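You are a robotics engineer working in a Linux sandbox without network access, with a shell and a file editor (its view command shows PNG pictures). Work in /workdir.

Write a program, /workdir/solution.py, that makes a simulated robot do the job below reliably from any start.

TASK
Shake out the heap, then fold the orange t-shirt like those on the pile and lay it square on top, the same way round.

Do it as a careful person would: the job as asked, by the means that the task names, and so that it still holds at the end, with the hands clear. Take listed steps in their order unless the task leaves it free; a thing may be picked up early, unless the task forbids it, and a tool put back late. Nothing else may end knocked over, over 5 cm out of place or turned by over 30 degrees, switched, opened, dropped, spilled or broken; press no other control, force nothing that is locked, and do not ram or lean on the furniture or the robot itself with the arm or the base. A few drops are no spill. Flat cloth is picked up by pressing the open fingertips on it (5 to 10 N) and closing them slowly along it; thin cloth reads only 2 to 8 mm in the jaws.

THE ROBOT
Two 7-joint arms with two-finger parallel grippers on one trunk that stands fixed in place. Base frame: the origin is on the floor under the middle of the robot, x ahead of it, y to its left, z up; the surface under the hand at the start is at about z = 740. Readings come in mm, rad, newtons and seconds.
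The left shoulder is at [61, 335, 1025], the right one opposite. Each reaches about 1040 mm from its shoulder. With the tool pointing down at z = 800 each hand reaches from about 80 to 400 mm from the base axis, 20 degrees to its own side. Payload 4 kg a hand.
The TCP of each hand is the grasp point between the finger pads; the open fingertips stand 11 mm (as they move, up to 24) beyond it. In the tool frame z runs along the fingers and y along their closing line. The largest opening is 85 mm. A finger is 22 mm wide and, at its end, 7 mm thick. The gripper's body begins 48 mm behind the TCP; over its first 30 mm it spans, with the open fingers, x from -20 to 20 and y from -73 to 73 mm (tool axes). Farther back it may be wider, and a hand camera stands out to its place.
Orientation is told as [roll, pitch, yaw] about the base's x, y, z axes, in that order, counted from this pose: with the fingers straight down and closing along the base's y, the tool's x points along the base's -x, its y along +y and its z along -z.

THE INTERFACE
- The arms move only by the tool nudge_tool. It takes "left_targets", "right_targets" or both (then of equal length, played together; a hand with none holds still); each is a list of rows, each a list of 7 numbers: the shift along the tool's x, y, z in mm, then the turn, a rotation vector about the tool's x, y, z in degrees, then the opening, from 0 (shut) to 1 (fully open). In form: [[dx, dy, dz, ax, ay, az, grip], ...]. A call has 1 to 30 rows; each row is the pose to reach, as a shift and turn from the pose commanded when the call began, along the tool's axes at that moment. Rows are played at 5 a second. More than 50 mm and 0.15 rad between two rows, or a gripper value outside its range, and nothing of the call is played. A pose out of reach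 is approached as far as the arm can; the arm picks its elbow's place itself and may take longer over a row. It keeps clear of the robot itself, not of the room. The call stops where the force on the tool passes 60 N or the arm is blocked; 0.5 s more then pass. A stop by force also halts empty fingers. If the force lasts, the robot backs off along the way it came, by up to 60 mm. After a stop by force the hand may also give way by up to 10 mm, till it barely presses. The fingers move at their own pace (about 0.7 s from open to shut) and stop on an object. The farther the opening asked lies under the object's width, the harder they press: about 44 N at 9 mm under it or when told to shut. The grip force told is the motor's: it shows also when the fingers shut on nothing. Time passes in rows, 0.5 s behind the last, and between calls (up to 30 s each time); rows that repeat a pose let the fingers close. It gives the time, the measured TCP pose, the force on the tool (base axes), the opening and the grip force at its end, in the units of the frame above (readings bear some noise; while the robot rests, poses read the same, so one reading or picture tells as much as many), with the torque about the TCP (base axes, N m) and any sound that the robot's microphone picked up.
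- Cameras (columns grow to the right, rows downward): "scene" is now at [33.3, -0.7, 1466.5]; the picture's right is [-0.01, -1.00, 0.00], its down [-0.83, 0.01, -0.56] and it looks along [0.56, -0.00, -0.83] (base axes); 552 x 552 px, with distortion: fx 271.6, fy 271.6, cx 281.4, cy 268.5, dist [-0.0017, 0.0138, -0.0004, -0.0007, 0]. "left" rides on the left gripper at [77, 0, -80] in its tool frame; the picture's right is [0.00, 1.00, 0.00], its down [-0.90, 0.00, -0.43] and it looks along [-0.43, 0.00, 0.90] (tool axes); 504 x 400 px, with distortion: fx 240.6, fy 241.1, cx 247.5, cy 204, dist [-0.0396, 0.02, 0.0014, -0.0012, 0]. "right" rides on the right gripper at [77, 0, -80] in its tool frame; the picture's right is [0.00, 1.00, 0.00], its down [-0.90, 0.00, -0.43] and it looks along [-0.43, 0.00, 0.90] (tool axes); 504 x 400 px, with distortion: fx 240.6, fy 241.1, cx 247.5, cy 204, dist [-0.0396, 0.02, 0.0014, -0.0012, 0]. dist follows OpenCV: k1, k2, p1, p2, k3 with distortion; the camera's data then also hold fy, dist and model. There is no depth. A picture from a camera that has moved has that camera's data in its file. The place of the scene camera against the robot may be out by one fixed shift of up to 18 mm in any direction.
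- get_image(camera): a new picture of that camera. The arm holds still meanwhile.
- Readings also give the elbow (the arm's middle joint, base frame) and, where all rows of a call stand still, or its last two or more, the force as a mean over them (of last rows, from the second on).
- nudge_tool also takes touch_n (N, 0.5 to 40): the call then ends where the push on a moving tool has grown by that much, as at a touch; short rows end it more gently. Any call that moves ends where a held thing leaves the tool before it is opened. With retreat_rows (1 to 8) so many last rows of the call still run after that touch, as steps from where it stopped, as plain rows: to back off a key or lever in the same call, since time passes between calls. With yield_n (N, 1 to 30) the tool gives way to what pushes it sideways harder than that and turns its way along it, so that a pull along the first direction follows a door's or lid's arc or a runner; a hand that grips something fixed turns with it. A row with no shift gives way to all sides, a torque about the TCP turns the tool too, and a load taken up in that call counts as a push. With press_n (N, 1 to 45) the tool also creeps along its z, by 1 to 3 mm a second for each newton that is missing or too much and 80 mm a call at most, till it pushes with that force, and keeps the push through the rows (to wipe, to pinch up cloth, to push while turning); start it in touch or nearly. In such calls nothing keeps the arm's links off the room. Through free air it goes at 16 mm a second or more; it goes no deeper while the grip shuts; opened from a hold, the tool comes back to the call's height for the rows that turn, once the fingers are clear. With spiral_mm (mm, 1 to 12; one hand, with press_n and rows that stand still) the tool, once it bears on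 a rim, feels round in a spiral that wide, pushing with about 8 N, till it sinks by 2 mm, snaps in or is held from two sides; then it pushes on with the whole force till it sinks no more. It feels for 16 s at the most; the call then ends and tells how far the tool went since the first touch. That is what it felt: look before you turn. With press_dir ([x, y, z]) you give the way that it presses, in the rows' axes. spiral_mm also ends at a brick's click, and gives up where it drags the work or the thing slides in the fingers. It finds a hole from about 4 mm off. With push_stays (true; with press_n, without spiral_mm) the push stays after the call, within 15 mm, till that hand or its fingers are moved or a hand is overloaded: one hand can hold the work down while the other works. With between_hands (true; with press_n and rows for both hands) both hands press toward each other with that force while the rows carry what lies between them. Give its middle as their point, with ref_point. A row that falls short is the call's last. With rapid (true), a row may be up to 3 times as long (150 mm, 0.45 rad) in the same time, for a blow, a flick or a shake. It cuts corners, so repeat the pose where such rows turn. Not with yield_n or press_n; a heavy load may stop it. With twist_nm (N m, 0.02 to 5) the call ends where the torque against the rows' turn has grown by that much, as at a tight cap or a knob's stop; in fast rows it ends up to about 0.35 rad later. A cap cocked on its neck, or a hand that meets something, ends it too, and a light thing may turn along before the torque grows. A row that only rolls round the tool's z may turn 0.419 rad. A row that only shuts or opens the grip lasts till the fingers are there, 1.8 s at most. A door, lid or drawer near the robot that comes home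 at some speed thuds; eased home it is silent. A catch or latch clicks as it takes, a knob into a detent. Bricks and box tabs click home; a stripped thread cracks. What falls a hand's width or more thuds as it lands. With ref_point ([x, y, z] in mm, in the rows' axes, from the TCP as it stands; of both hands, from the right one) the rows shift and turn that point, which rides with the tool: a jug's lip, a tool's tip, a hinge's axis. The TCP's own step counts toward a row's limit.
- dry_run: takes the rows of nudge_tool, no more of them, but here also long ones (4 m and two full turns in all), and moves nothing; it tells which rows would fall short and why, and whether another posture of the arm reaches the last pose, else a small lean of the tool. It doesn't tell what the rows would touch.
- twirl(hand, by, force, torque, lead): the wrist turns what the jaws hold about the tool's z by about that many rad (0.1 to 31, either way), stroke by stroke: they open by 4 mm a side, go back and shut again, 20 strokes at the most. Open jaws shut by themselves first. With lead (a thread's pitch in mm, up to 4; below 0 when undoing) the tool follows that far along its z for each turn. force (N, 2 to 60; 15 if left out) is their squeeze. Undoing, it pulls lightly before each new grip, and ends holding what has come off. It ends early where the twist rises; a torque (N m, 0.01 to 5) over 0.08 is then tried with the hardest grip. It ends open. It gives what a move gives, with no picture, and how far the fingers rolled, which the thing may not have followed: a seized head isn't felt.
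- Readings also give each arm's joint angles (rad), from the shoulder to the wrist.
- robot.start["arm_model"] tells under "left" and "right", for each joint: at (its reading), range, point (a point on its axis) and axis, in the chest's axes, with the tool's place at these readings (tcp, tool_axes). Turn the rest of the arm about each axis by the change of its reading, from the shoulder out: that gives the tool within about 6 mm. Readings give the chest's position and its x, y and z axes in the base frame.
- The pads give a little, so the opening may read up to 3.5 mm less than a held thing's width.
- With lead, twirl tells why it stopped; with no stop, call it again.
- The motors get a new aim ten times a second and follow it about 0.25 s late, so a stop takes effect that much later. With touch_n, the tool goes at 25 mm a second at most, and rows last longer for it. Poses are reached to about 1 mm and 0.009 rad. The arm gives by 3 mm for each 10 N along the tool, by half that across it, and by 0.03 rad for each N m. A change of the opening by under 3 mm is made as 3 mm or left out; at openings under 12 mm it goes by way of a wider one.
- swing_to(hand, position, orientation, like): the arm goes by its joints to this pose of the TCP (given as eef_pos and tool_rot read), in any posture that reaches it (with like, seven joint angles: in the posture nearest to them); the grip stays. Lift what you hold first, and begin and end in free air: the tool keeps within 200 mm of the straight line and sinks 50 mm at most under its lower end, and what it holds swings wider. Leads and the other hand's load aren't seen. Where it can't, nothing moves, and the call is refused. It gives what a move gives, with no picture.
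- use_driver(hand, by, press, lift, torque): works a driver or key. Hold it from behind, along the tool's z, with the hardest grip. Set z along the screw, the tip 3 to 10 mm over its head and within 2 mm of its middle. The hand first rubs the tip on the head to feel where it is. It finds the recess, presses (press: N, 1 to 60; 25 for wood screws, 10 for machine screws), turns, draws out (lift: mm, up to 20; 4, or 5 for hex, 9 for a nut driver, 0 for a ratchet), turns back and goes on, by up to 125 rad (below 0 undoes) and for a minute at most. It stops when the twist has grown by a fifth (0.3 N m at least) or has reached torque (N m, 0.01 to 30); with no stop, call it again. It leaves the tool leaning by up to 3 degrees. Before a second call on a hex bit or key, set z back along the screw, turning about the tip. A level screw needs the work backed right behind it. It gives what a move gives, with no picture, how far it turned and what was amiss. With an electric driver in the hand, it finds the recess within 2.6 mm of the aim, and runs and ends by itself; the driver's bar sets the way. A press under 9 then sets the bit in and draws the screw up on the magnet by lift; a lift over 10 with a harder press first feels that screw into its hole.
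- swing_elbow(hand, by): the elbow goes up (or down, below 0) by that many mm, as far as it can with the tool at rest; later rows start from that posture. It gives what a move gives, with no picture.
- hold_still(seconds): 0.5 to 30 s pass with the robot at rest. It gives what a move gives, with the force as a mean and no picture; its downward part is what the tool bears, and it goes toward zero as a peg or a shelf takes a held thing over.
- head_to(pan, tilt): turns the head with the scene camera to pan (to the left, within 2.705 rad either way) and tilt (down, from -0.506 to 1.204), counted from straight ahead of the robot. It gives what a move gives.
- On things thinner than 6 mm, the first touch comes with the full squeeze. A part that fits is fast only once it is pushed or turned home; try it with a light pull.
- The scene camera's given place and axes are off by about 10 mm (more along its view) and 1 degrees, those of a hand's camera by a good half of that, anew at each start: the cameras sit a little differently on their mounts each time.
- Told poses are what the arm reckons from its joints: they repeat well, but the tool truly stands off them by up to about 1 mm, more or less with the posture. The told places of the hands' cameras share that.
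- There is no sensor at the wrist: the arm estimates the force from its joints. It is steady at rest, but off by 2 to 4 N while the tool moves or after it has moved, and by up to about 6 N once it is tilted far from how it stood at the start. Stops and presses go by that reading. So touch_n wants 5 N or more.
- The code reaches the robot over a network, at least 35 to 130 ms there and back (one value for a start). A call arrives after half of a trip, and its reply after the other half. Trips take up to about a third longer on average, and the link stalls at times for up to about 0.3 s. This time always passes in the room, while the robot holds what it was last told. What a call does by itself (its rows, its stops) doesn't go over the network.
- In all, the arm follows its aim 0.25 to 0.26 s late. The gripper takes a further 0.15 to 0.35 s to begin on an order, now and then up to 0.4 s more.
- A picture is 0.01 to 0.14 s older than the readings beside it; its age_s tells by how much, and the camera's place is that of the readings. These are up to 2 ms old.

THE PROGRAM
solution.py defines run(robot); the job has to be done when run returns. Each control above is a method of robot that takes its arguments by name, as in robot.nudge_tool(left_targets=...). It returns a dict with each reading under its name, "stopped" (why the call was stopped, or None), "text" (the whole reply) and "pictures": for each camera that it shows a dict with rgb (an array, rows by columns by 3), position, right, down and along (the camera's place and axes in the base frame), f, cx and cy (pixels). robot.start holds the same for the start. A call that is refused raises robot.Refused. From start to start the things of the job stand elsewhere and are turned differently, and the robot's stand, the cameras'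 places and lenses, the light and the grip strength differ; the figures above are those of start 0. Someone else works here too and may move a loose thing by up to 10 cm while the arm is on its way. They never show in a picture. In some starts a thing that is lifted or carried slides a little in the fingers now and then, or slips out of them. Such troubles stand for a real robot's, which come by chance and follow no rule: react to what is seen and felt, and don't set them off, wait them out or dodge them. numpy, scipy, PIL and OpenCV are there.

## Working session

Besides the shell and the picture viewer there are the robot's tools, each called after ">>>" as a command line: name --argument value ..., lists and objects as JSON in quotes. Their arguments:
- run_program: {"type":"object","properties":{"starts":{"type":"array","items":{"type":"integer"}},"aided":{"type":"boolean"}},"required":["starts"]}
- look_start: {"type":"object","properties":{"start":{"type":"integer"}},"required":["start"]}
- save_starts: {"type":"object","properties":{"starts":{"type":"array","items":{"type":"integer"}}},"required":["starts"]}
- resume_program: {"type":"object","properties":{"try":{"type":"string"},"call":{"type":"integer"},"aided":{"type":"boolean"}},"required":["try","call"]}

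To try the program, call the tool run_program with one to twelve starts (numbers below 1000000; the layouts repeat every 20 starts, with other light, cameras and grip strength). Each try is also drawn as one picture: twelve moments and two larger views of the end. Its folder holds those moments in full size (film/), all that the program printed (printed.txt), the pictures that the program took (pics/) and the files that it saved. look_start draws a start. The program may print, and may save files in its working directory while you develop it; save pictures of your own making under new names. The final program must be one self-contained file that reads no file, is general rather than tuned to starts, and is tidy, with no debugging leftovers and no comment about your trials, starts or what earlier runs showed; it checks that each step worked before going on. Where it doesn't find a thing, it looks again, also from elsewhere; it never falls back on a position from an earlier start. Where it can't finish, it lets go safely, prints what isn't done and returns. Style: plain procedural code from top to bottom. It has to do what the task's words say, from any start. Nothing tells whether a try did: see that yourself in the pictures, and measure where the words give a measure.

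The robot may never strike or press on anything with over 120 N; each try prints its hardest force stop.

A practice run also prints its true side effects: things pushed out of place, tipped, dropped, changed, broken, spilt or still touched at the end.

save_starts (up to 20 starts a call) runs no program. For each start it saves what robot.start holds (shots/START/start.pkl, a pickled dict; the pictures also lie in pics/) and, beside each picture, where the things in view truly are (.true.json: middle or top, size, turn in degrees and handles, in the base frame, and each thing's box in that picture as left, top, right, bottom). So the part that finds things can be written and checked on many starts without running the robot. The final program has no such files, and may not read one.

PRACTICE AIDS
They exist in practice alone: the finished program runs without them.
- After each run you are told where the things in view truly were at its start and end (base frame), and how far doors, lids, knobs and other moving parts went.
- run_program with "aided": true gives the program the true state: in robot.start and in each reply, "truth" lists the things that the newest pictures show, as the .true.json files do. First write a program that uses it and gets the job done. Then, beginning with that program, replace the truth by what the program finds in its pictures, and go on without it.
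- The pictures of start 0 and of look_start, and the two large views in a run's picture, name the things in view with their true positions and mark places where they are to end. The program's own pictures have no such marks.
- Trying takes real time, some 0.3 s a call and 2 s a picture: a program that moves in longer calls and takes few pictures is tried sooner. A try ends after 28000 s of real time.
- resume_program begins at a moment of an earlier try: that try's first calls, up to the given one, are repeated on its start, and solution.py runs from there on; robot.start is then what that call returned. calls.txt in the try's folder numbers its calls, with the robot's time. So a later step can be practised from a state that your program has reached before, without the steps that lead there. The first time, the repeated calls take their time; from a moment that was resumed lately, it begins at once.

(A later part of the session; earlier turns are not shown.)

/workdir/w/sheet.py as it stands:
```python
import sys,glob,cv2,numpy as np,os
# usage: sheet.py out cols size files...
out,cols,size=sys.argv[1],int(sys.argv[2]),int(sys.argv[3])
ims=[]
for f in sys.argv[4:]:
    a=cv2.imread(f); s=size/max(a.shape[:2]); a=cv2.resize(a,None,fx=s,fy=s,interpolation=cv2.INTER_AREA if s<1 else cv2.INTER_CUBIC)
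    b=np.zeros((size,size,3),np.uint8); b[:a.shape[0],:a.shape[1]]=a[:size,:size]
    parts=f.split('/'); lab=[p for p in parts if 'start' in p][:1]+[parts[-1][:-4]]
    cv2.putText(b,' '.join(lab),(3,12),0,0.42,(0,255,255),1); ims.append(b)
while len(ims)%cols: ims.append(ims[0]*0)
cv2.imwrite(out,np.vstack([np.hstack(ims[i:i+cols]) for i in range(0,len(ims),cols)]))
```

View /workdir/w/tmp/o.png

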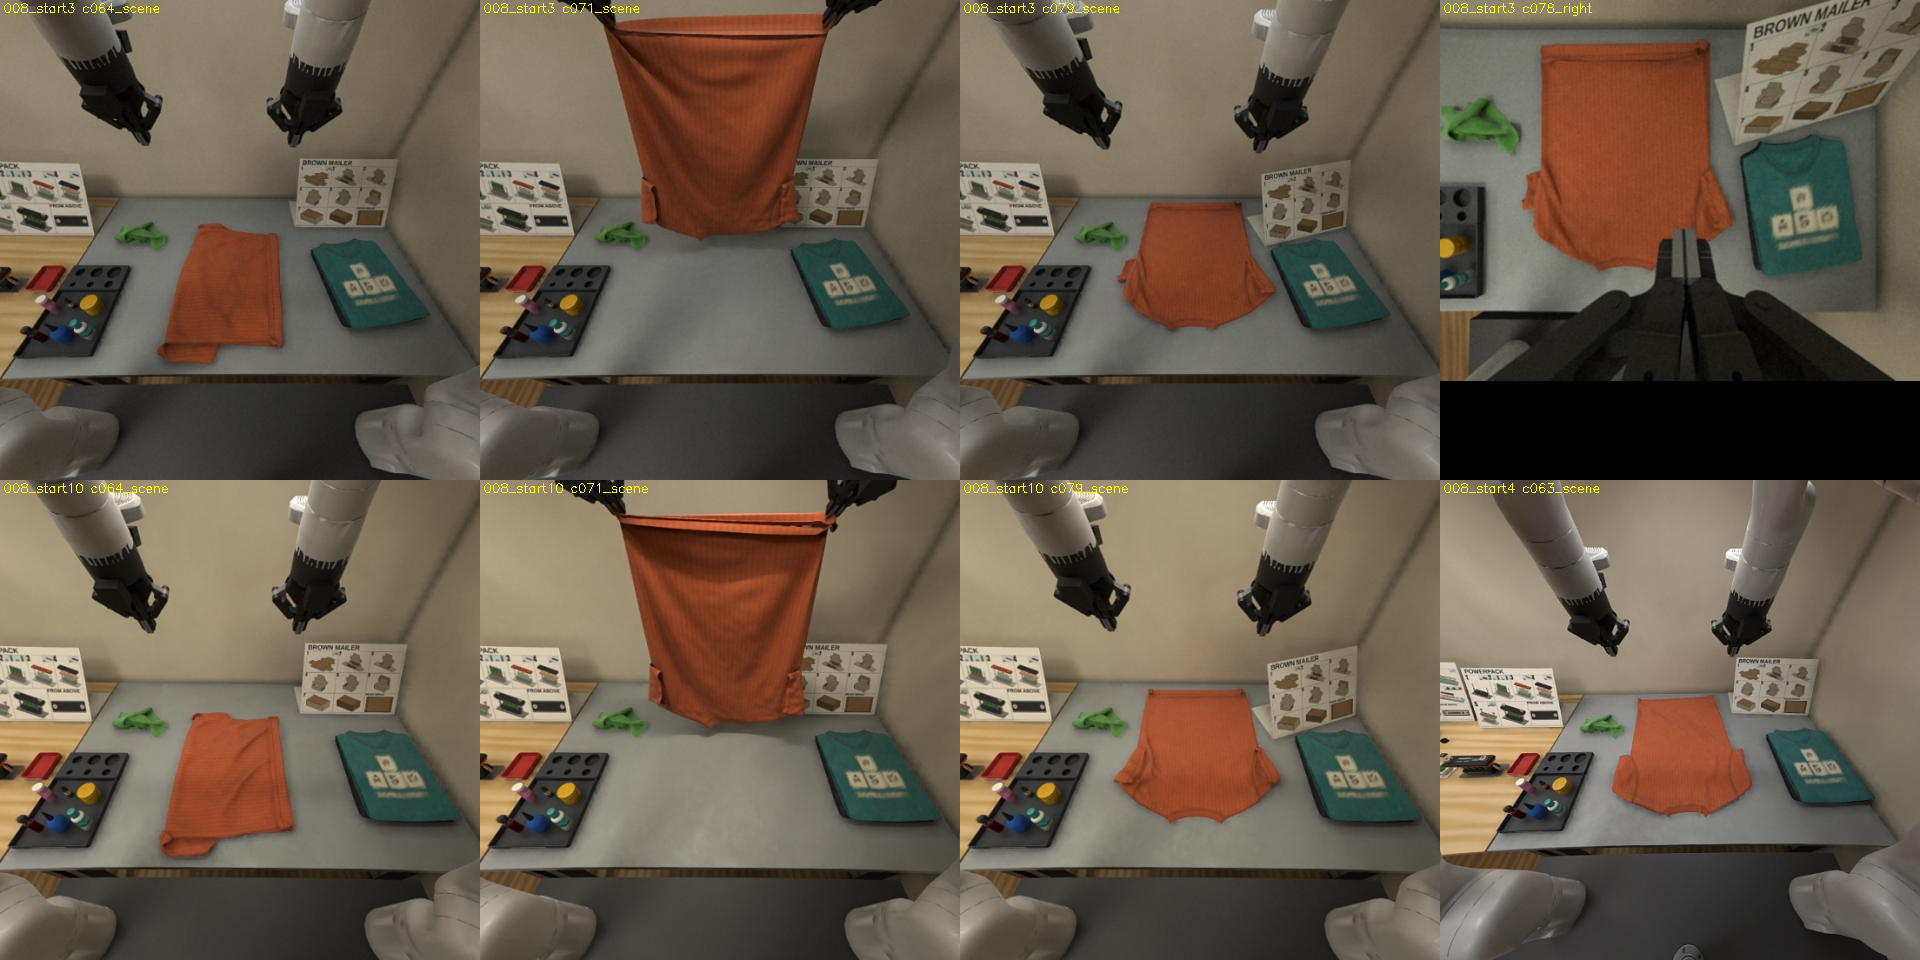

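```bash
cd /workdir/runs; ls 008_start{2,5,10,11,19,8}/film | tr '\n' ' '; python3 ../w/sheet.py ../w/tmp/o.png 2 800 008_start3/film/07_183s.png 008_start3/film/06_154s.png; grep -n "^#7[2-6]" 008_start3/log.txt | cut -c1-220; sed -n 70,77p 008_start3/calls.txt
```

```text
008_start10/film: 00_0s.png 01_22s.png 02_32s.png 03_58s.png 04_76s.png 05_94s.png 06_112s.png 07_130s.png 08_148s.png 09_173s.png 10_201s.png 11_218s.png  008_start11/film: 00_0s.png 01_28s.png 02_55s.png 03_75s.png 04_101s.png 05_126s.png 06_152s.png 07_181s.png 08_217s.png 09_237s.png 10_242s.png 11_261s.png  008_start19/film: 00_0s.png 01_25s.png 02_48s.png 03_71s.png 04_99s.png 05_127s.png 06_147s.png 07_178s.png 08_206s.png 09_237s.png 10_240s.png 11_259s.png  008_start2/film: 00_0s.png 01_32s.png 02_61s.png 03_101s.png 04_138s.png 05_170s.png 06_211s.png 07_250s.png 08_306s.png 09_352s.png 10_357s.png 11_371s.png  008_start5/film: 00_0s.png 01_27s.png 02_52s.png 03_76s.png 04_100s.png 05_127s.png 06_145s.png 07_167s.png 08_199s.png 09_231s.png 10_235s.png 11_253s.png  008_start8/film: 00_0s.png 01_28s.png 02_55s.png 03_83s.png 04_109s.png 05_134s.png 06_166s.png 07_187s.png 08_223s.png 09_276s.png 10_280s.png 11_300s.png 101:#72 [175.9|2250] lay_away |l [258, 253, 1417, 31, -13, 0] F[1, -3, -2] o4.4 g43 |r [261, -188, 1413, 25, 18, -1] F[0, 4, -1] o4.4 g43 rows 10 J[0.4,-0.3,0.0] [1.1,-0.3,0.2]
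102:#73 [180.7|2322] lay_away |l [901, 256, 784, 27, -3, 1] F[0, -5, -1] o4.4 g43 |r [902, -185, 788, 29, 6, 0] F[-2, 6, 0] o4.4 g43 rows 21 J[0.1,1.3,0.2] [0.3,1.3,0.5]
103:#74 [183.2|2354] let_go<lay_away |l [900, 253, 785, 27, -3, 0] F[0, 1, -1] o34.3 g0 |r [901, -181, 790, 29, 6, 0] F[-1, 0, 0] o34.3 g0 rows 1 J[0.1,1.3,0.2] [0.3,1.3,0.5]
104:#75 [186.1|2371] survey |l [479, 188, 1274, 25, 1, 1] F[0, 0, -1] o0.0 g31 |r [478, -120, 1270, 25, -1, 0] F[1, 0, 0] o0.0 g31 rows 8 J[0.7,0.1,0.2] [1.2,0.2,0.7]
105:#76 [188.4|2374] survey |l [479, 188, 1275, 25, 1, 1] F[-1, 1, 0] o0.0 g31 |r [477, -121, 1270, 25, 0, 0] F[-1, 1, -1] o0.0 g31 swing_to J[0.7,0.1,0.2] [0.8,0.1,0.2]
70 173.2 s nudge_tool
71 173.2 s get_image
72 175.9 s nudge_tool
73 180.7 s nudge_tool
74 183.2 s nudge_tool
75 186.1 s nudge_tool
76 188.4 s swing_to
77 188.5 s get_image
```

View /workdir/w/tmp/o.png

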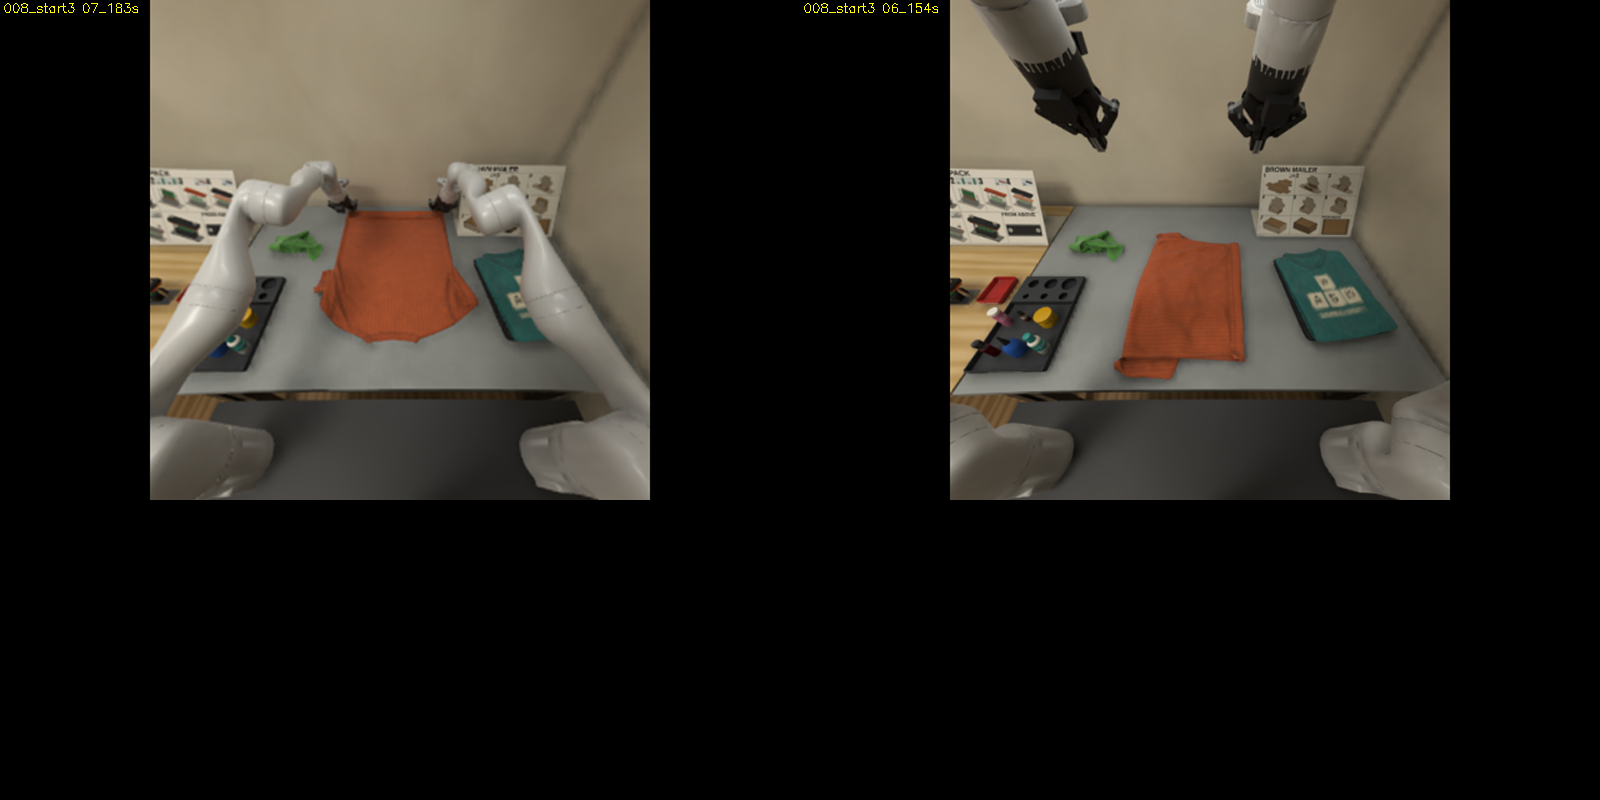

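```bash
cd /workdir/w; ls -la; wc -l a_head.py b_arm.py c_eye.py d_open.py e_fold.py keys.py v1.py dev.py; cat a_head.py b_arm.py
```

```text
total 13180
drwxr-xr-x  3 agent agent    4096 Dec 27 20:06 .
drwxr-xr-x  8 agent agent    4096 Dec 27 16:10 ..
-rw-r--r--  1 agent agent    1463 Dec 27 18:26 a_head.py
-rw-r--r--  1 agent agent    9187 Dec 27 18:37 b_arm.py
-rw-r--r--  1 agent agent   11013 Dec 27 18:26 c_eye.py
-rw-r--r--  1 agent agent    1548 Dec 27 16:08 cam.py
-rw-r--r--  1 agent agent    9204 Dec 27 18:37 d_open.py
-rw-r--r--  1 agent agent    4303 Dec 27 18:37 dev.py
-rw-r--r--  1 agent agent     577 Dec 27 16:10 e1.py
-rw-r--r--  1 agent agent    1798 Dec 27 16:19 e2.py
-rw-r--r--  1 agent agent    6335 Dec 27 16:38 e3.py
-rw-r--r--  1 agent agent    1783 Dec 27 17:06 e4.py
-rw-r--r--  1 agent agent    4309 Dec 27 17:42 e5.py
-rw-r--r--  1 agent agent    6844 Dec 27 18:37 e_fold.py
-rw-r--r--  1 agent agent    3702 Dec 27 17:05 fake.py
-rw-r--r--  1 agent agent     317 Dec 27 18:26 keys.py
-rw-r--r--  1 agent agent    2047 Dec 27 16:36 kin.py
-rw-r--r--  1 agent agent    3426 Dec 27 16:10 lib0.py
-rw-r--r--  1 agent agent    4838 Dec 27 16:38 lib1.py
-rw-r--r--  1 agent agent    2785 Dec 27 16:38 lib2.py
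-rw-r--r--  1 agent agent 2788806 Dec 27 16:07 m0.png
-rw-r--r--  1 agent agent 2748497 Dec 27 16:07 m1.png
-rw-r--r--  1 agent agent 2591122 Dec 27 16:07 m2.png
-rw-r--r--  1 agent agent  806866 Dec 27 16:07 m3.png
-rwxr-xr-x  1 agent agent      99 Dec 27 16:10 mk
-rw-r--r--  1 agent agent    1200 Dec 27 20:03 pl.py
-rw-r--r--  1 agent agent     975 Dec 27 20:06 seq.py
-rw-r--r--  1 agent agent     671 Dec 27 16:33 sheet.py
-rw-r--r--  1 agent agent 1835712 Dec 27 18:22 t.png
-rw-r--r--  1 agent agent     262 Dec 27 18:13 t1.py
-rw-r--r--  1 agent agent 2531789 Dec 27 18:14 t2.png
-rw-r--r--  1 agent agent    1041 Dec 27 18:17 t2.py
-rw-r--r--  1 agent agent     954 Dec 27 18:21 t3.py
-rw-r--r--  1 agent agent    1259 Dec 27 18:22 t4.py
-rw-r--r--  1 agent agent    1211 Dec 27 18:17 tl.py
drwxr-xr-x 20 agent agent   12288 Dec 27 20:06 tmp
-rw-r--r--  1 agent agent    1257 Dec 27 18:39 v1.py
   46 a_head.py
  200 b_arm.py
  226 c_eye.py
  197 d_open.py
  135 e_fold.py
    2 keys.py
   19 v1.py
   81 dev.py
  906 total
"""Shake out a heaped t-shirt, fold it like those on the pile and lay it on top of them.

Lengths are in mm and angles in degrees, in the robot's base frame. A hand's pose is the vector
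[x, y, z, lean towards x, lean towards y, yaw, opening]; at yaw 0 the fingers close along y and
the hand's camera is on the far side. Cloth on the table is handled as an array of the xy points
that it covers.
"""
import cv2
import numpy as np
from scipy.ndimage import binary_fill_holes
from scipy.optimize import least_squares
from scipy.spatial.transform import Rotation

HANDS = LEFT, RIGHT = "left", "right"
CAMERAS = (LEFT, RIGHT, "scene")
SIDE = {LEFT: 1, RIGHT: -1}
OTHER = {LEFT: RIGHT, RIGHT: LEFT}
SHOULDER = {hand: np.array([61.0, 335.0 * SIDE[hand], 1025.0]) for hand in HANDS}
UPPER_ARM, FOREARM, HAND_LENGTH, JAW_TRAVEL = 421.0, 314.0, 310.0, 42.5
FINGERS_DOWN = np.diag([-1.0, 1.0, -1.0])
TABLE = 740.0
CELL, MAP_CORNER, MAP_SIZE = 2.0, np.array([120.0, -800.0]), (440, 730)
SHIRT_WIDTH, SHIRT_LENGTH = 470.0, 630.0

state = {}


class Trouble(Exception):
    """A step did not work."""


def unit(vector):
    vector = np.asarray(vector, float)
    return vector / max(np.linalg.norm(vector), 1e-9)


def heading(angle):
    return np.array([np.cos(np.radians(angle)), np.sin(np.radians(angle))])


def bearing(vector):
    return np.degrees(np.arctan2(vector[1], vector[0]))


def wrap(angle, period=360):
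    return (angle + period / 2) % period - period / 2

# ---------------------------------------------------------------- arms

def tool_axes(pose):
    lean = Rotation.from_rotvec([pose[4], -pose[3], 0], degrees=True)
    return (lean * Rotation.from_euler("z", pose[5] + 180, degrees=True)).as_matrix() @ FINGERS_DOWN


def measured(hand):
    """The pose that the arm reports, without the opening."""
    reading = state["reading"]
    axes = Rotation.from_euler("xyz", reading[hand + "_tool_rot"]).as_matrix() @ FINGERS_DOWN
    lean = np.degrees(np.arccos(np.clip(-axes[2, 2], -1, 1))) * unit(axes[:2, 2])
    upright = Rotation.from_rotvec([-lean[1], lean[0], 0], degrees=True).as_matrix() @ axes
    if hand in state["pose"]:
        about = state["pose"][hand][5]
    else:
        about = -SIDE[hand] * (35 + np.degrees(reading[hand + "_joint angles"][6]))
    return np.array([*reading[hand + "_eef_pos"], *lean, about + wrap(bearing(upright[:, 0]) - about)])


def azimuth(hand, point):
    return bearing(np.asarray(point[:2]) - SHOULDER[hand][:2])


def lean_range(hand, point):
    """The least and the most that the tool may lean away from its shoulder at a point."""
    leans = np.arange(-40.0, 100.0)
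    out = np.linalg.norm(point[:2] - SHOULDER[hand][:2]) - HAND_LENGTH * np.sin(np.radians(leans))
    up = point[2] - SHOULDER[hand][2] + HAND_LENGTH * np.cos(np.radians(leans))
    span = np.hypot(out, up)
    at_wrist = np.arccos(np.clip((span ** 2 + FOREARM ** 2 - UPPER_ARM ** 2) / (2 * span * FOREARM), -1, 1))
    wrist_bend = np.degrees(np.arctan2(up, out) - at_wrist) + 90 - leans
    excess = np.max([span - 705, 262 - span, 5 * (wrist_bend - 106), 0 * span], axis=0)
    good = leans[excess <= excess.min()]
    return good[0], good[-1]


def within_reach(hand, pose):
    """The pose with its lean changed as little as the arm's reach demands."""
    outward = heading(azimuth(hand, pose))
    lean = pose[3:5] @ outward
    pose = pose.copy()
    pose[3:5] += (np.clip(lean, *lean_range(hand, pose[:3])) - lean) * outward
    return pose


def pose_at(hand, point, yaw=None, grip=None, lean=(0, 0)):
    """A reachable pose at a point; yaw and opening stay as they are unless given."""
    now = state["pose"][hand]
    pose = np.array([*point, *lean, now[5] if yaw is None else yaw, now[6] if grip is None else grip], float)
    return within_reach(hand, pose)


def shifted(hand, by=(0, 0, 0), grip=None):
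    now = state["pose"][hand]
    return pose_at(hand, now[:3] + by, grip=grip, lean=now[3:5])


def tip_offset(pose):
    """From the TCP to where the fingers would touch a level surface."""
    axes = tool_axes(pose)
    beyond = 24.5 - 13.5 * pose[6] ** 2.2
    edge = -np.clip(axes[2, 0] * 3, -1, 1) * 11 * axes[:, 0]
    return beyond * axes[:, 2] + edge - [0, 0, abs(axes[2, 1]) * (JAW_TRAVEL * pose[6] + 5)]


def tips(hand):
    return state["pose"][hand][:3] + tip_offset(state["pose"][hand])


def tips_at(hand, point, yaw=None, grip=None, lean=(0, 0)):
    """A reachable pose that has the fingertips, not the TCP, at a point."""
    pose = pose_at(hand, point, yaw, grip, lean)
    pose[:3] -= tip_offset(pose)
    return pose


def span():
    return np.linalg.norm(tips(LEFT) - tips(RIGHT))


def abreast(stops, apart, angle=0):
    """Ways that keep the hands side by side while the point between them visits the stops."""
    return {hand: [tips_at(hand, np.add(stop, [*(SIDE[hand] * apart / 2 * heading(angle + 90)), 0]), angle) for stop in stops]
            for hand in HANDS}


def joined(*ways):
    return {hand: [pose for way in ways for pose in way[hand]] for hand in ways[0]}


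def send(rows, **options):
    """Play rows of poses (hand -> list) and return why the arms stopped early, if they did."""
    stopped = None
    for first in range(0, len(next(iter(rows.values()))), 30):
        targets = {}
        for hand, poses in rows.items():
            start = state["pose"][hand]
            back = tool_axes(start).T
            targets[hand + "_targets"] = [
                np.r_[back @ (pose[:3] - start[:3]), Rotation.from_matrix(back @ tool_axes(pose)).as_rotvec(degrees=True),
                      np.clip(pose[6], 0, 1)].tolist() for pose in poses[first:first + 30]]
        reading = state["reading"] = state["robot"].nudge_tool(**targets, **options)
        stopped = reading["stopped"] or ("out of reach" if "out of reach" in reading["text"] else None)
        for hand, poses in rows.items():
            known = 6 if stopped else 3
            state["pose"][hand] = np.r_[measured(hand)[:known], poses[first:first + 30][-1][known:]]
        state["held"] = [hand for hand in state["held"] if reading[hand + "_opening"] > 0.7]
        if stopped:
            break
    return stopped


def play(ways, speed, rest=0, **options):
    """Move the hands together through their waypoints (hand -> pose or list of poses)."""
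    ways = {hand: np.vstack([state["pose"][hand], way]) for hand, way in ways.items()}
    step = speed / 5
    turn = 7.5 if step <= 48 else 14
    rows = {hand: [] for hand in ways}
    for leg in range(len(next(iter(ways.values()))) - 1):
        fine, effort = {}, 0
        for hand, way in ways.items():
            line = np.linspace(way[leg], way[leg + 1], 21)
            fine[hand] = np.array([line[0]] + [within_reach(hand, pose) for pose in line[1:-1]] + [line[-1]])
            change = np.diff(fine[hand], axis=0)
            rotation = np.linalg.norm(change[:, 3:5], axis=1) + np.abs(change[:, 5])
            effort = np.maximum(effort, np.maximum(np.linalg.norm(change[:, :3], axis=1) / step, rotation / turn))
        clock = np.r_[0, np.cumsum(effort + 1e-6)]
        ticks = np.linspace(0, clock[-1], int(np.ceil(clock[-1])) + 1)[1:]
        for hand in ways:
            rows[hand] += list(np.array([np.interp(ticks, clock, column) for column in fine[hand].T]).T)
    if step > 48:
        options["rapid"] = True
    return send({hand: poses + poses[-1:] * rest for hand, poses in rows.items()}, **options)


def move(ways, speed=500, rest=0):
    """Like play, but the hands must arrive and still hold what they held."""
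    held = list(state["held"])
    stopped = play(ways, speed, rest)
    if stopped == "out of reach":
        goals = {hand: np.atleast_2d(way)[-1] for hand, way in ways.items()}
        play(goals, speed, rest)
        if all(np.linalg.norm(goal[:3] - state["pose"][hand][:3]) < 30 for hand, goal in goals.items()):
            stopped = None
    if state["held"] != held:
        raise Trouble("the shirt slipped out of the fingers")
    if stopped:
        raise Trouble(f"an arm was stopped: {stopped}")


def swing(hand, pose):
    """Go to a pose by the joints, into the posture with the elbow up."""
    direction = np.radians(azimuth(hand, pose))
    like = [-SIDE[hand] * direction, 0.3, 0, 1.5, 0, 1.3, -SIDE[hand] * (np.radians(pose[5]) - direction)]
    orientation = Rotation.from_matrix(tool_axes(pose) @ FINGERS_DOWN).as_euler("xyz")
    state["reading"] = state["robot"].swing_to(hand=hand, position=pose[:3].tolist(), orientation=orientation.tolist(),
                                               like=[float(angle) for angle in like])
    state["pose"][hand] = pose
    state["pose"][hand] = np.r_[measured(hand), state["reading"][hand + "_opening"] / (2 * JAW_TRAVEL)]


def unwind(hand):
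    """Bring an empty arm back into its working posture if its elbow has wandered."""
    if abs(state["reading"][hand + "_joint angles"][2]) > 0.55:
        try:
            swing(hand, state["pose"][hand])
        except state["robot"].Refused:
            print(f"The {hand} arm keeps its posture.")


def pinch_pose(hand, point, yaw, width, lean=0):
    """Open fingertips at a point, both equally low: the tool leans only across their closing line."""
    ahead = heading(yaw)
    leans = sorted(np.arange(-60, 61, 2), key=lambda other: abs(other - lean))
    poses = (tips_at(hand, point, yaw, width, other * ahead) for other in leans)
    return next((pose for pose in poses if abs(pose[3:5] @ heading(yaw + 90)) < 0.3), tips_at(hand, point, yaw, width))


def pinch(poses, anchors=None):
    """Press the fingertips on the cloth and shut them. The finger that an anchor points to stays put."""
    move({hand: [within_reach(hand, pose + [0, 0, height, 0, 0, 0, 0]) for height in (85, 40, 14)] + [pose]
          for hand, pose in poses.items()})
    rows = {}
    for hand, pose in poses.items():
        start = state["pose"][hand]
        travel = np.r_[(anchors or {}).get(hand, np.zeros(2)) * JAW_TRAVEL * pose[6], 0, 0, 0, 0, -pose[6]]
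        shares = [0] * 5 + ([0.25, 0.5, 0.75, 1, 1] if anchors else [0.5, 1])
        rows[hand] = [start + share * travel for share in shares]
    down = unit(sum(-tool_axes(pose)[2] for pose in poses.values()))
    send(rows, press_n=7, press_dir=down.tolist())
    state["held"] += [hand for hand in poses if 0.7 < state["reading"][hand + "_opening"]]
    if not set(poses) <= set(state["held"]):
        raise Trouble("a pinch caught no cloth")


def let_go(hands, opening=0.5):
    state["held"] = [hand for hand in state["held"] if hand not in hands]
    send({hand: [np.r_[state["pose"][hand][:6], opening]] for hand in hands})
```

```bash
cd /workdir/w; cat c_eye.py
```

```text
# ---------------------------------------------------------------- cameras

def labelled(view, camera):
    return dict(view, camera=camera, opening=state["reading"].get(camera + "_opening", 0))


def picture(camera):
    return labelled(state["robot"].get_image(camera=camera)["pictures"][camera], camera)


def placed(view, fix=None):
    """Place and axes of a view's camera, corrected for the way it sits on its mount."""
    fix = state["mount"][view["camera"]] if fix is None else fix
    axes = np.array([view["right"], view["down"], view["along"]], float)
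    return view["position"] + fix[:3] @ axes, Rotation.from_rotvec(fix[3:], degrees=True).as_matrix() @ axes


def sampled(view, image, points):
    """What an image from a view shows at a grid of points in space."""
    origin, axes = placed(view)
    local = ((points - origin) @ axes.T).astype(np.float32)
    x, y = np.moveaxis(local[..., :2] / np.maximum(local[..., 2:], 1e-3), -1, 0).clip(-1.7, 1.7)
    k1, k2, p1, p2, k3 = map(float, view["dist"])
    r2 = x * x + y * y
    scale = 1 + r2 * (k1 + r2 * (k2 + r2 * k3))
    columns = view["f"] * (x * scale + 2 * p1 * x * y + p2 * (r2 + 2 * x * x)) + view["cx"]
    rows = view["fy"] * (y * scale + 2 * p2 * x * y + p1 * (r2 + 2 * y * y)) + view["cy"]
    return cv2.remap(image, np.float32(columns), np.float32(rows), cv2.INTER_LINEAR)


def map_xy(cells):
    """Table coordinates of (column, row) cells of the map."""
    return MAP_CORNER + CELL * np.asarray(cells, float)


def from_above(view, image, level):
    """An image from a view as a map of the table at a level: columns run along x, rows along y."""
    cells = np.stack(np.meshgrid(np.arange(MAP_SIZE[0]), np.arange(MAP_SIZE[1])), -1)
    return sampled(view, image, np.dstack([map_xy(cells), np.full(cells.shape[:2], level)]))


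def unhidden(view):
    """The part of a picture that the camera's own gripper cannot hide."""
    free = np.ones(view["rgb"].shape[:2], np.uint8)
    if view["camera"] in HANDS:
        half = 0.12 + 0.0046 * view["opening"]
        outline = np.array([[-half, 0.06], [half, 0.06], [half + 0.1, 0.28], [half + 0.24, 0.28], [1.2, 0.72], [1.2, 1.2]])
        outline = np.vstack([outline, outline[:1:-1] * [-1, 1]])
        cv2.fillPoly(free, [np.int32(outline * view["f"] + [view["cx"], view["cy"]])], 0)
    return free


def orange(view):
    return cv2.inRange(cv2.cvtColor(view["rgb"], cv2.COLOR_RGB2HSV), (2, 125, 30), (13, 255, 255)) // 255


def teal(view):
    return cv2.inRange(cv2.cvtColor(view["rgb"], cv2.COLOR_RGB2HSV), (68, 70, 32), (100, 255, 255)) // 255


def largest_patch(mask):
    """The largest patch of a mask with its holes filled, and how many cells the holes had."""
    count, labels, stats, _ = cv2.connectedComponentsWithStats(cv2.morphologyEx(np.uint8(mask), cv2.MORPH_OPEN, np.ones((3, 3))))
    if count < 2 or stats[1:, cv2.CC_STAT_AREA].max() < 300:
        raise Trouble("the cloth is not in view")
    patch = labels == 1 + stats[1:, cv2.CC_STAT_AREA].argmax()
    filled = binary_fill_holes(patch)
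    return filled, cv2.morphologyEx(np.uint8(filled & ~patch), cv2.MORPH_OPEN, np.ones((4, 4))).sum()


def cloth_on_table(views, colour=orange, level=TABLE + 4, agreement=0.5):
    """The points that a cloth covers, and whether its print shows."""
    seen = votes = 0
    for view in views:
        weight = np.float32(unhidden(view)) * (3 if view["camera"] in HANDS else 1)
        seen = seen + from_above(view, weight, level)
        votes = votes + from_above(view, weight * colour(view), level)
    patch, holes = largest_patch(votes > agreement * seen + 1e-3)
    return map_xy(np.argwhere(patch)[:, ::-1]), holes * CELL ** 2 > 3000


def cloth_in_air(x):
    """The (y, z) points of the shirt's outline as it hangs at x, and whether its print shows."""
    view = picture("scene")
    ys, zs = np.meshgrid(np.arange(-600, 600, CELL), np.arange(TABLE - 60, 1600, CELL))
    patch, holes = largest_patch(sampled(view, orange(view), np.dstack([np.full(ys.shape, x), ys, zs])))
    return np.c_[ys[patch], zs[patch]], holes * CELL ** 2 > 3000


def landmarks(views):
    """Spots on and near the table that several views show, as rays in each camera's own axes."""
    level, half, search = TABLE + 30, 11, 22
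    maps, usable = [], []
    for view in views:
        maps.append(cv2.GaussianBlur(from_above(view, cv2.cvtColor(view["rgb"], cv2.COLOR_RGB2GRAY), level), (0, 0), 1.2))
        still = unhidden(view) & (1 - cv2.dilate(orange(view), np.ones((5, 5))))
        usable.append(cv2.erode(from_above(view, still, level), np.ones((2 * half + 1,) * 2), borderValue=0))
        usable[-1][:, int((750 - MAP_CORNER[0]) / CELL):] = 0
    padded = [np.pad(image, half + search) for image in maps]
    tracks = []
    for first in [index for index, view in enumerate(views) if view["camera"] in HANDS]:
        corners = cv2.goodFeaturesToTrack(maps[first], 40, 0.02, 12, mask=usable[first], blockSize=11)
        for column, row in [] if corners is None else np.int32(corners[:, 0]):
            patch = padded[first][row + search:, column + search:][:2 * half + 1, :2 * half + 1]
            track = np.zeros((len(views), 3))
            for index, view in enumerate(views):
                window = padded[index][row:, column:][:2 * (half + search) + 1, :2 * (half + search) + 1]
                score = cv2.matchTemplate(window, patch, cv2.TM_CCOEFF_NORMED)
                _, best, _, (x, y) = cv2.minMaxLoc(score)
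                cell = np.array([column + x - search, row + y - search])
                if best < 0.88 or min(x, y) == 0 or max(x, y) == 2 * search or (cell < 0).any() or (cell >= MAP_SIZE).any():
                    continue
                peak = [(line[0] - line[2]) / (2 * (line[0] + line[2]) - 4 * line[1] - 1e-9)
                        for line in (score[y, x - 1:x + 2], score[y - 1:y + 2, x])]
                if usable[index][cell[1], cell[0]] and cv2.circle(score, (x, y), 7, 0, -1).max() < best - 0.06:
                    origin, axes = placed(view)
                    track[index] = axes @ unit(np.r_[map_xy(cell + peak), level] - origin)
            if track.any(axis=1).sum() >= 3:
                tracks.append(track)
    return np.reshape(tracks, (-1, len(views), 3))


def meeting_points(views, tracks, mount):
    """Where the rays of each landmark meet, and by how much each of them misses that point."""
    origins, axes = map(np.array, zip(*[placed(view, mount[view["camera"]]) for view in views]))
    rays = np.einsum("tvi,vij->tvj", tracks, axes)
    across = tracks.any(axis=2)[..., None, None] * np.eye(3) - rays[..., None] * rays[..., None, :]
    points = np.linalg.solve(across.sum(axis=1), np.einsum("tvij,vj->ti", across, origins)[..., None])[..., 0]
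    return points, np.einsum("tvij,tvj->tvi", across, points[:, None] - origins)


def calibrate(views):
    """Find how the cameras sit on their mounts, so that all views agree; returns the landmarks."""
    spread = np.array([[3.5] * 3 + [0.35] * 3] * 2 + [[9] * 3 + [0.6] * 3])

    def mount(scaled):
        return dict(zip(CAMERAS, scaled.reshape(3, 6) * spread))

    def misfit(scaled):
        return np.r_[meeting_points(views, tracks, mount(scaled))[1].ravel(), 1.5 * scaled]

    tracks, guess = landmarks(views), np.zeros(18)
    for limit in (35, 8, 4, 2.5):
        points, misses = meeting_points(views, tracks, mount(guess))
        tracks = tracks[(np.linalg.norm(misses, axis=2) < limit).all(axis=1) & (abs(points[:, 2] - TABLE - 40) < 80)]
        guess = least_squares(misfit, guess, loss="soft_l1", max_nfev=12).x
    state["mount"] = mount(guess)
    return meeting_points(views, tracks, state["mount"])[0]


# ---------------------------------------------------------------- shapes

def local(points, origin, angle):
    """Coordinates along and to the left of a line."""
    return ((points - origin) @ np.array([heading(angle), heading(angle + 90)]).T).T


def placed_on(origin, angle, along, across):
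    return origin + along * heading(angle) + across * heading(angle + 90)


def slices(points, origin, angle, start, stop):
    """Cuts across a line, every 20 mm: their places along it and their right and left ends."""
    along, across = local(points, origin, angle)
    cuts = [(place, across[abs(along - place) < 4]) for place in np.arange(start, stop, 20)]
    cuts = [(place, cut.min(), cut.max()) for place, cut in cuts if len(cut)]
    if len(cuts) < 3:
        raise Trouble("the cloth is too short")
    return np.array(cuts).T


def fitted(origin, angle, along, across):
    """The straight line through points that are given against another line."""
    slope, offset = np.polyfit(along, across, 1)
    return placed_on(origin, angle, 0, offset), angle + np.degrees(np.arctan(slope))


def rectangle(points, angle):
    """Middle, direction, length and width of a cloth with straight sides that lies about along an angle."""
    middle = points.mean(axis=0)
    for _ in range(3):
        along, _ = local(points, middle, angle)
        places, right, left = slices(points, middle, angle, along.min() + 70, along.max() - 60)
        middle, angle = fitted(middle, angle, places, (right + left) / 2)
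    along, _ = local(points, middle, angle)
    return placed_on(middle, angle, (along.min() + along.max()) / 2, 0), angle, np.ptp(along), np.median(left - right)


def extremity(points, direction):
    """A spot just inside the cloth where it reaches farthest in a direction."""
    tip = points[np.argmax(points @ direction)]
    return points[np.linalg.norm(points - tip, axis=1) < 32].mean(axis=0)


def find_hem(points):
    """The direction in which the cloth ends in a square edge as wide as the shirt, and that edge's corners."""
    sparse, depth = points[::7], 160
    best, found = 0.87, None
    for angle in range(-180, 180, 2):
        along, across = local(sparse, 0, angle)
        band = across[along > along.max() - depth]
        fill = len(band) * 7 * CELL ** 2 / (depth * np.ptp(band) + 1)
        if abs(np.ptp(band) - SHIRT_WIDTH + 10) < 50 and fill > best:
            best, found = fill, angle
    if found is None:
        return None
    along, across = local(points, 0, found)
    band = along > along.max() - depth
    return found, [points[band][np.argmax((along + side * across)[band])] for side in (1, -1)]


def lies_flat(points, hem):
    """The shirt's middle line, from the hem, if it lies spread out with the hem at the far side."""
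    angle, corners = hem
    origin = np.mean(corners, axis=0)
    if abs(angle) > 15:
        return None
    places, right, left = slices(points, origin, angle, -320, -50)
    origin, angle = fitted(origin, angle, places, (right + left) / 2)
    along, across = local(points, origin, angle)
    shoulders = [along[abs(across - side * 135) < 10].min() for side in (1, -1)]
    if min(left - right) < SHIRT_WIDTH - 35 or np.ptp(along) < SHIRT_LENGTH - 30 or max(shoulders) > along.min() + 60:
        return None
    return origin, angle
```

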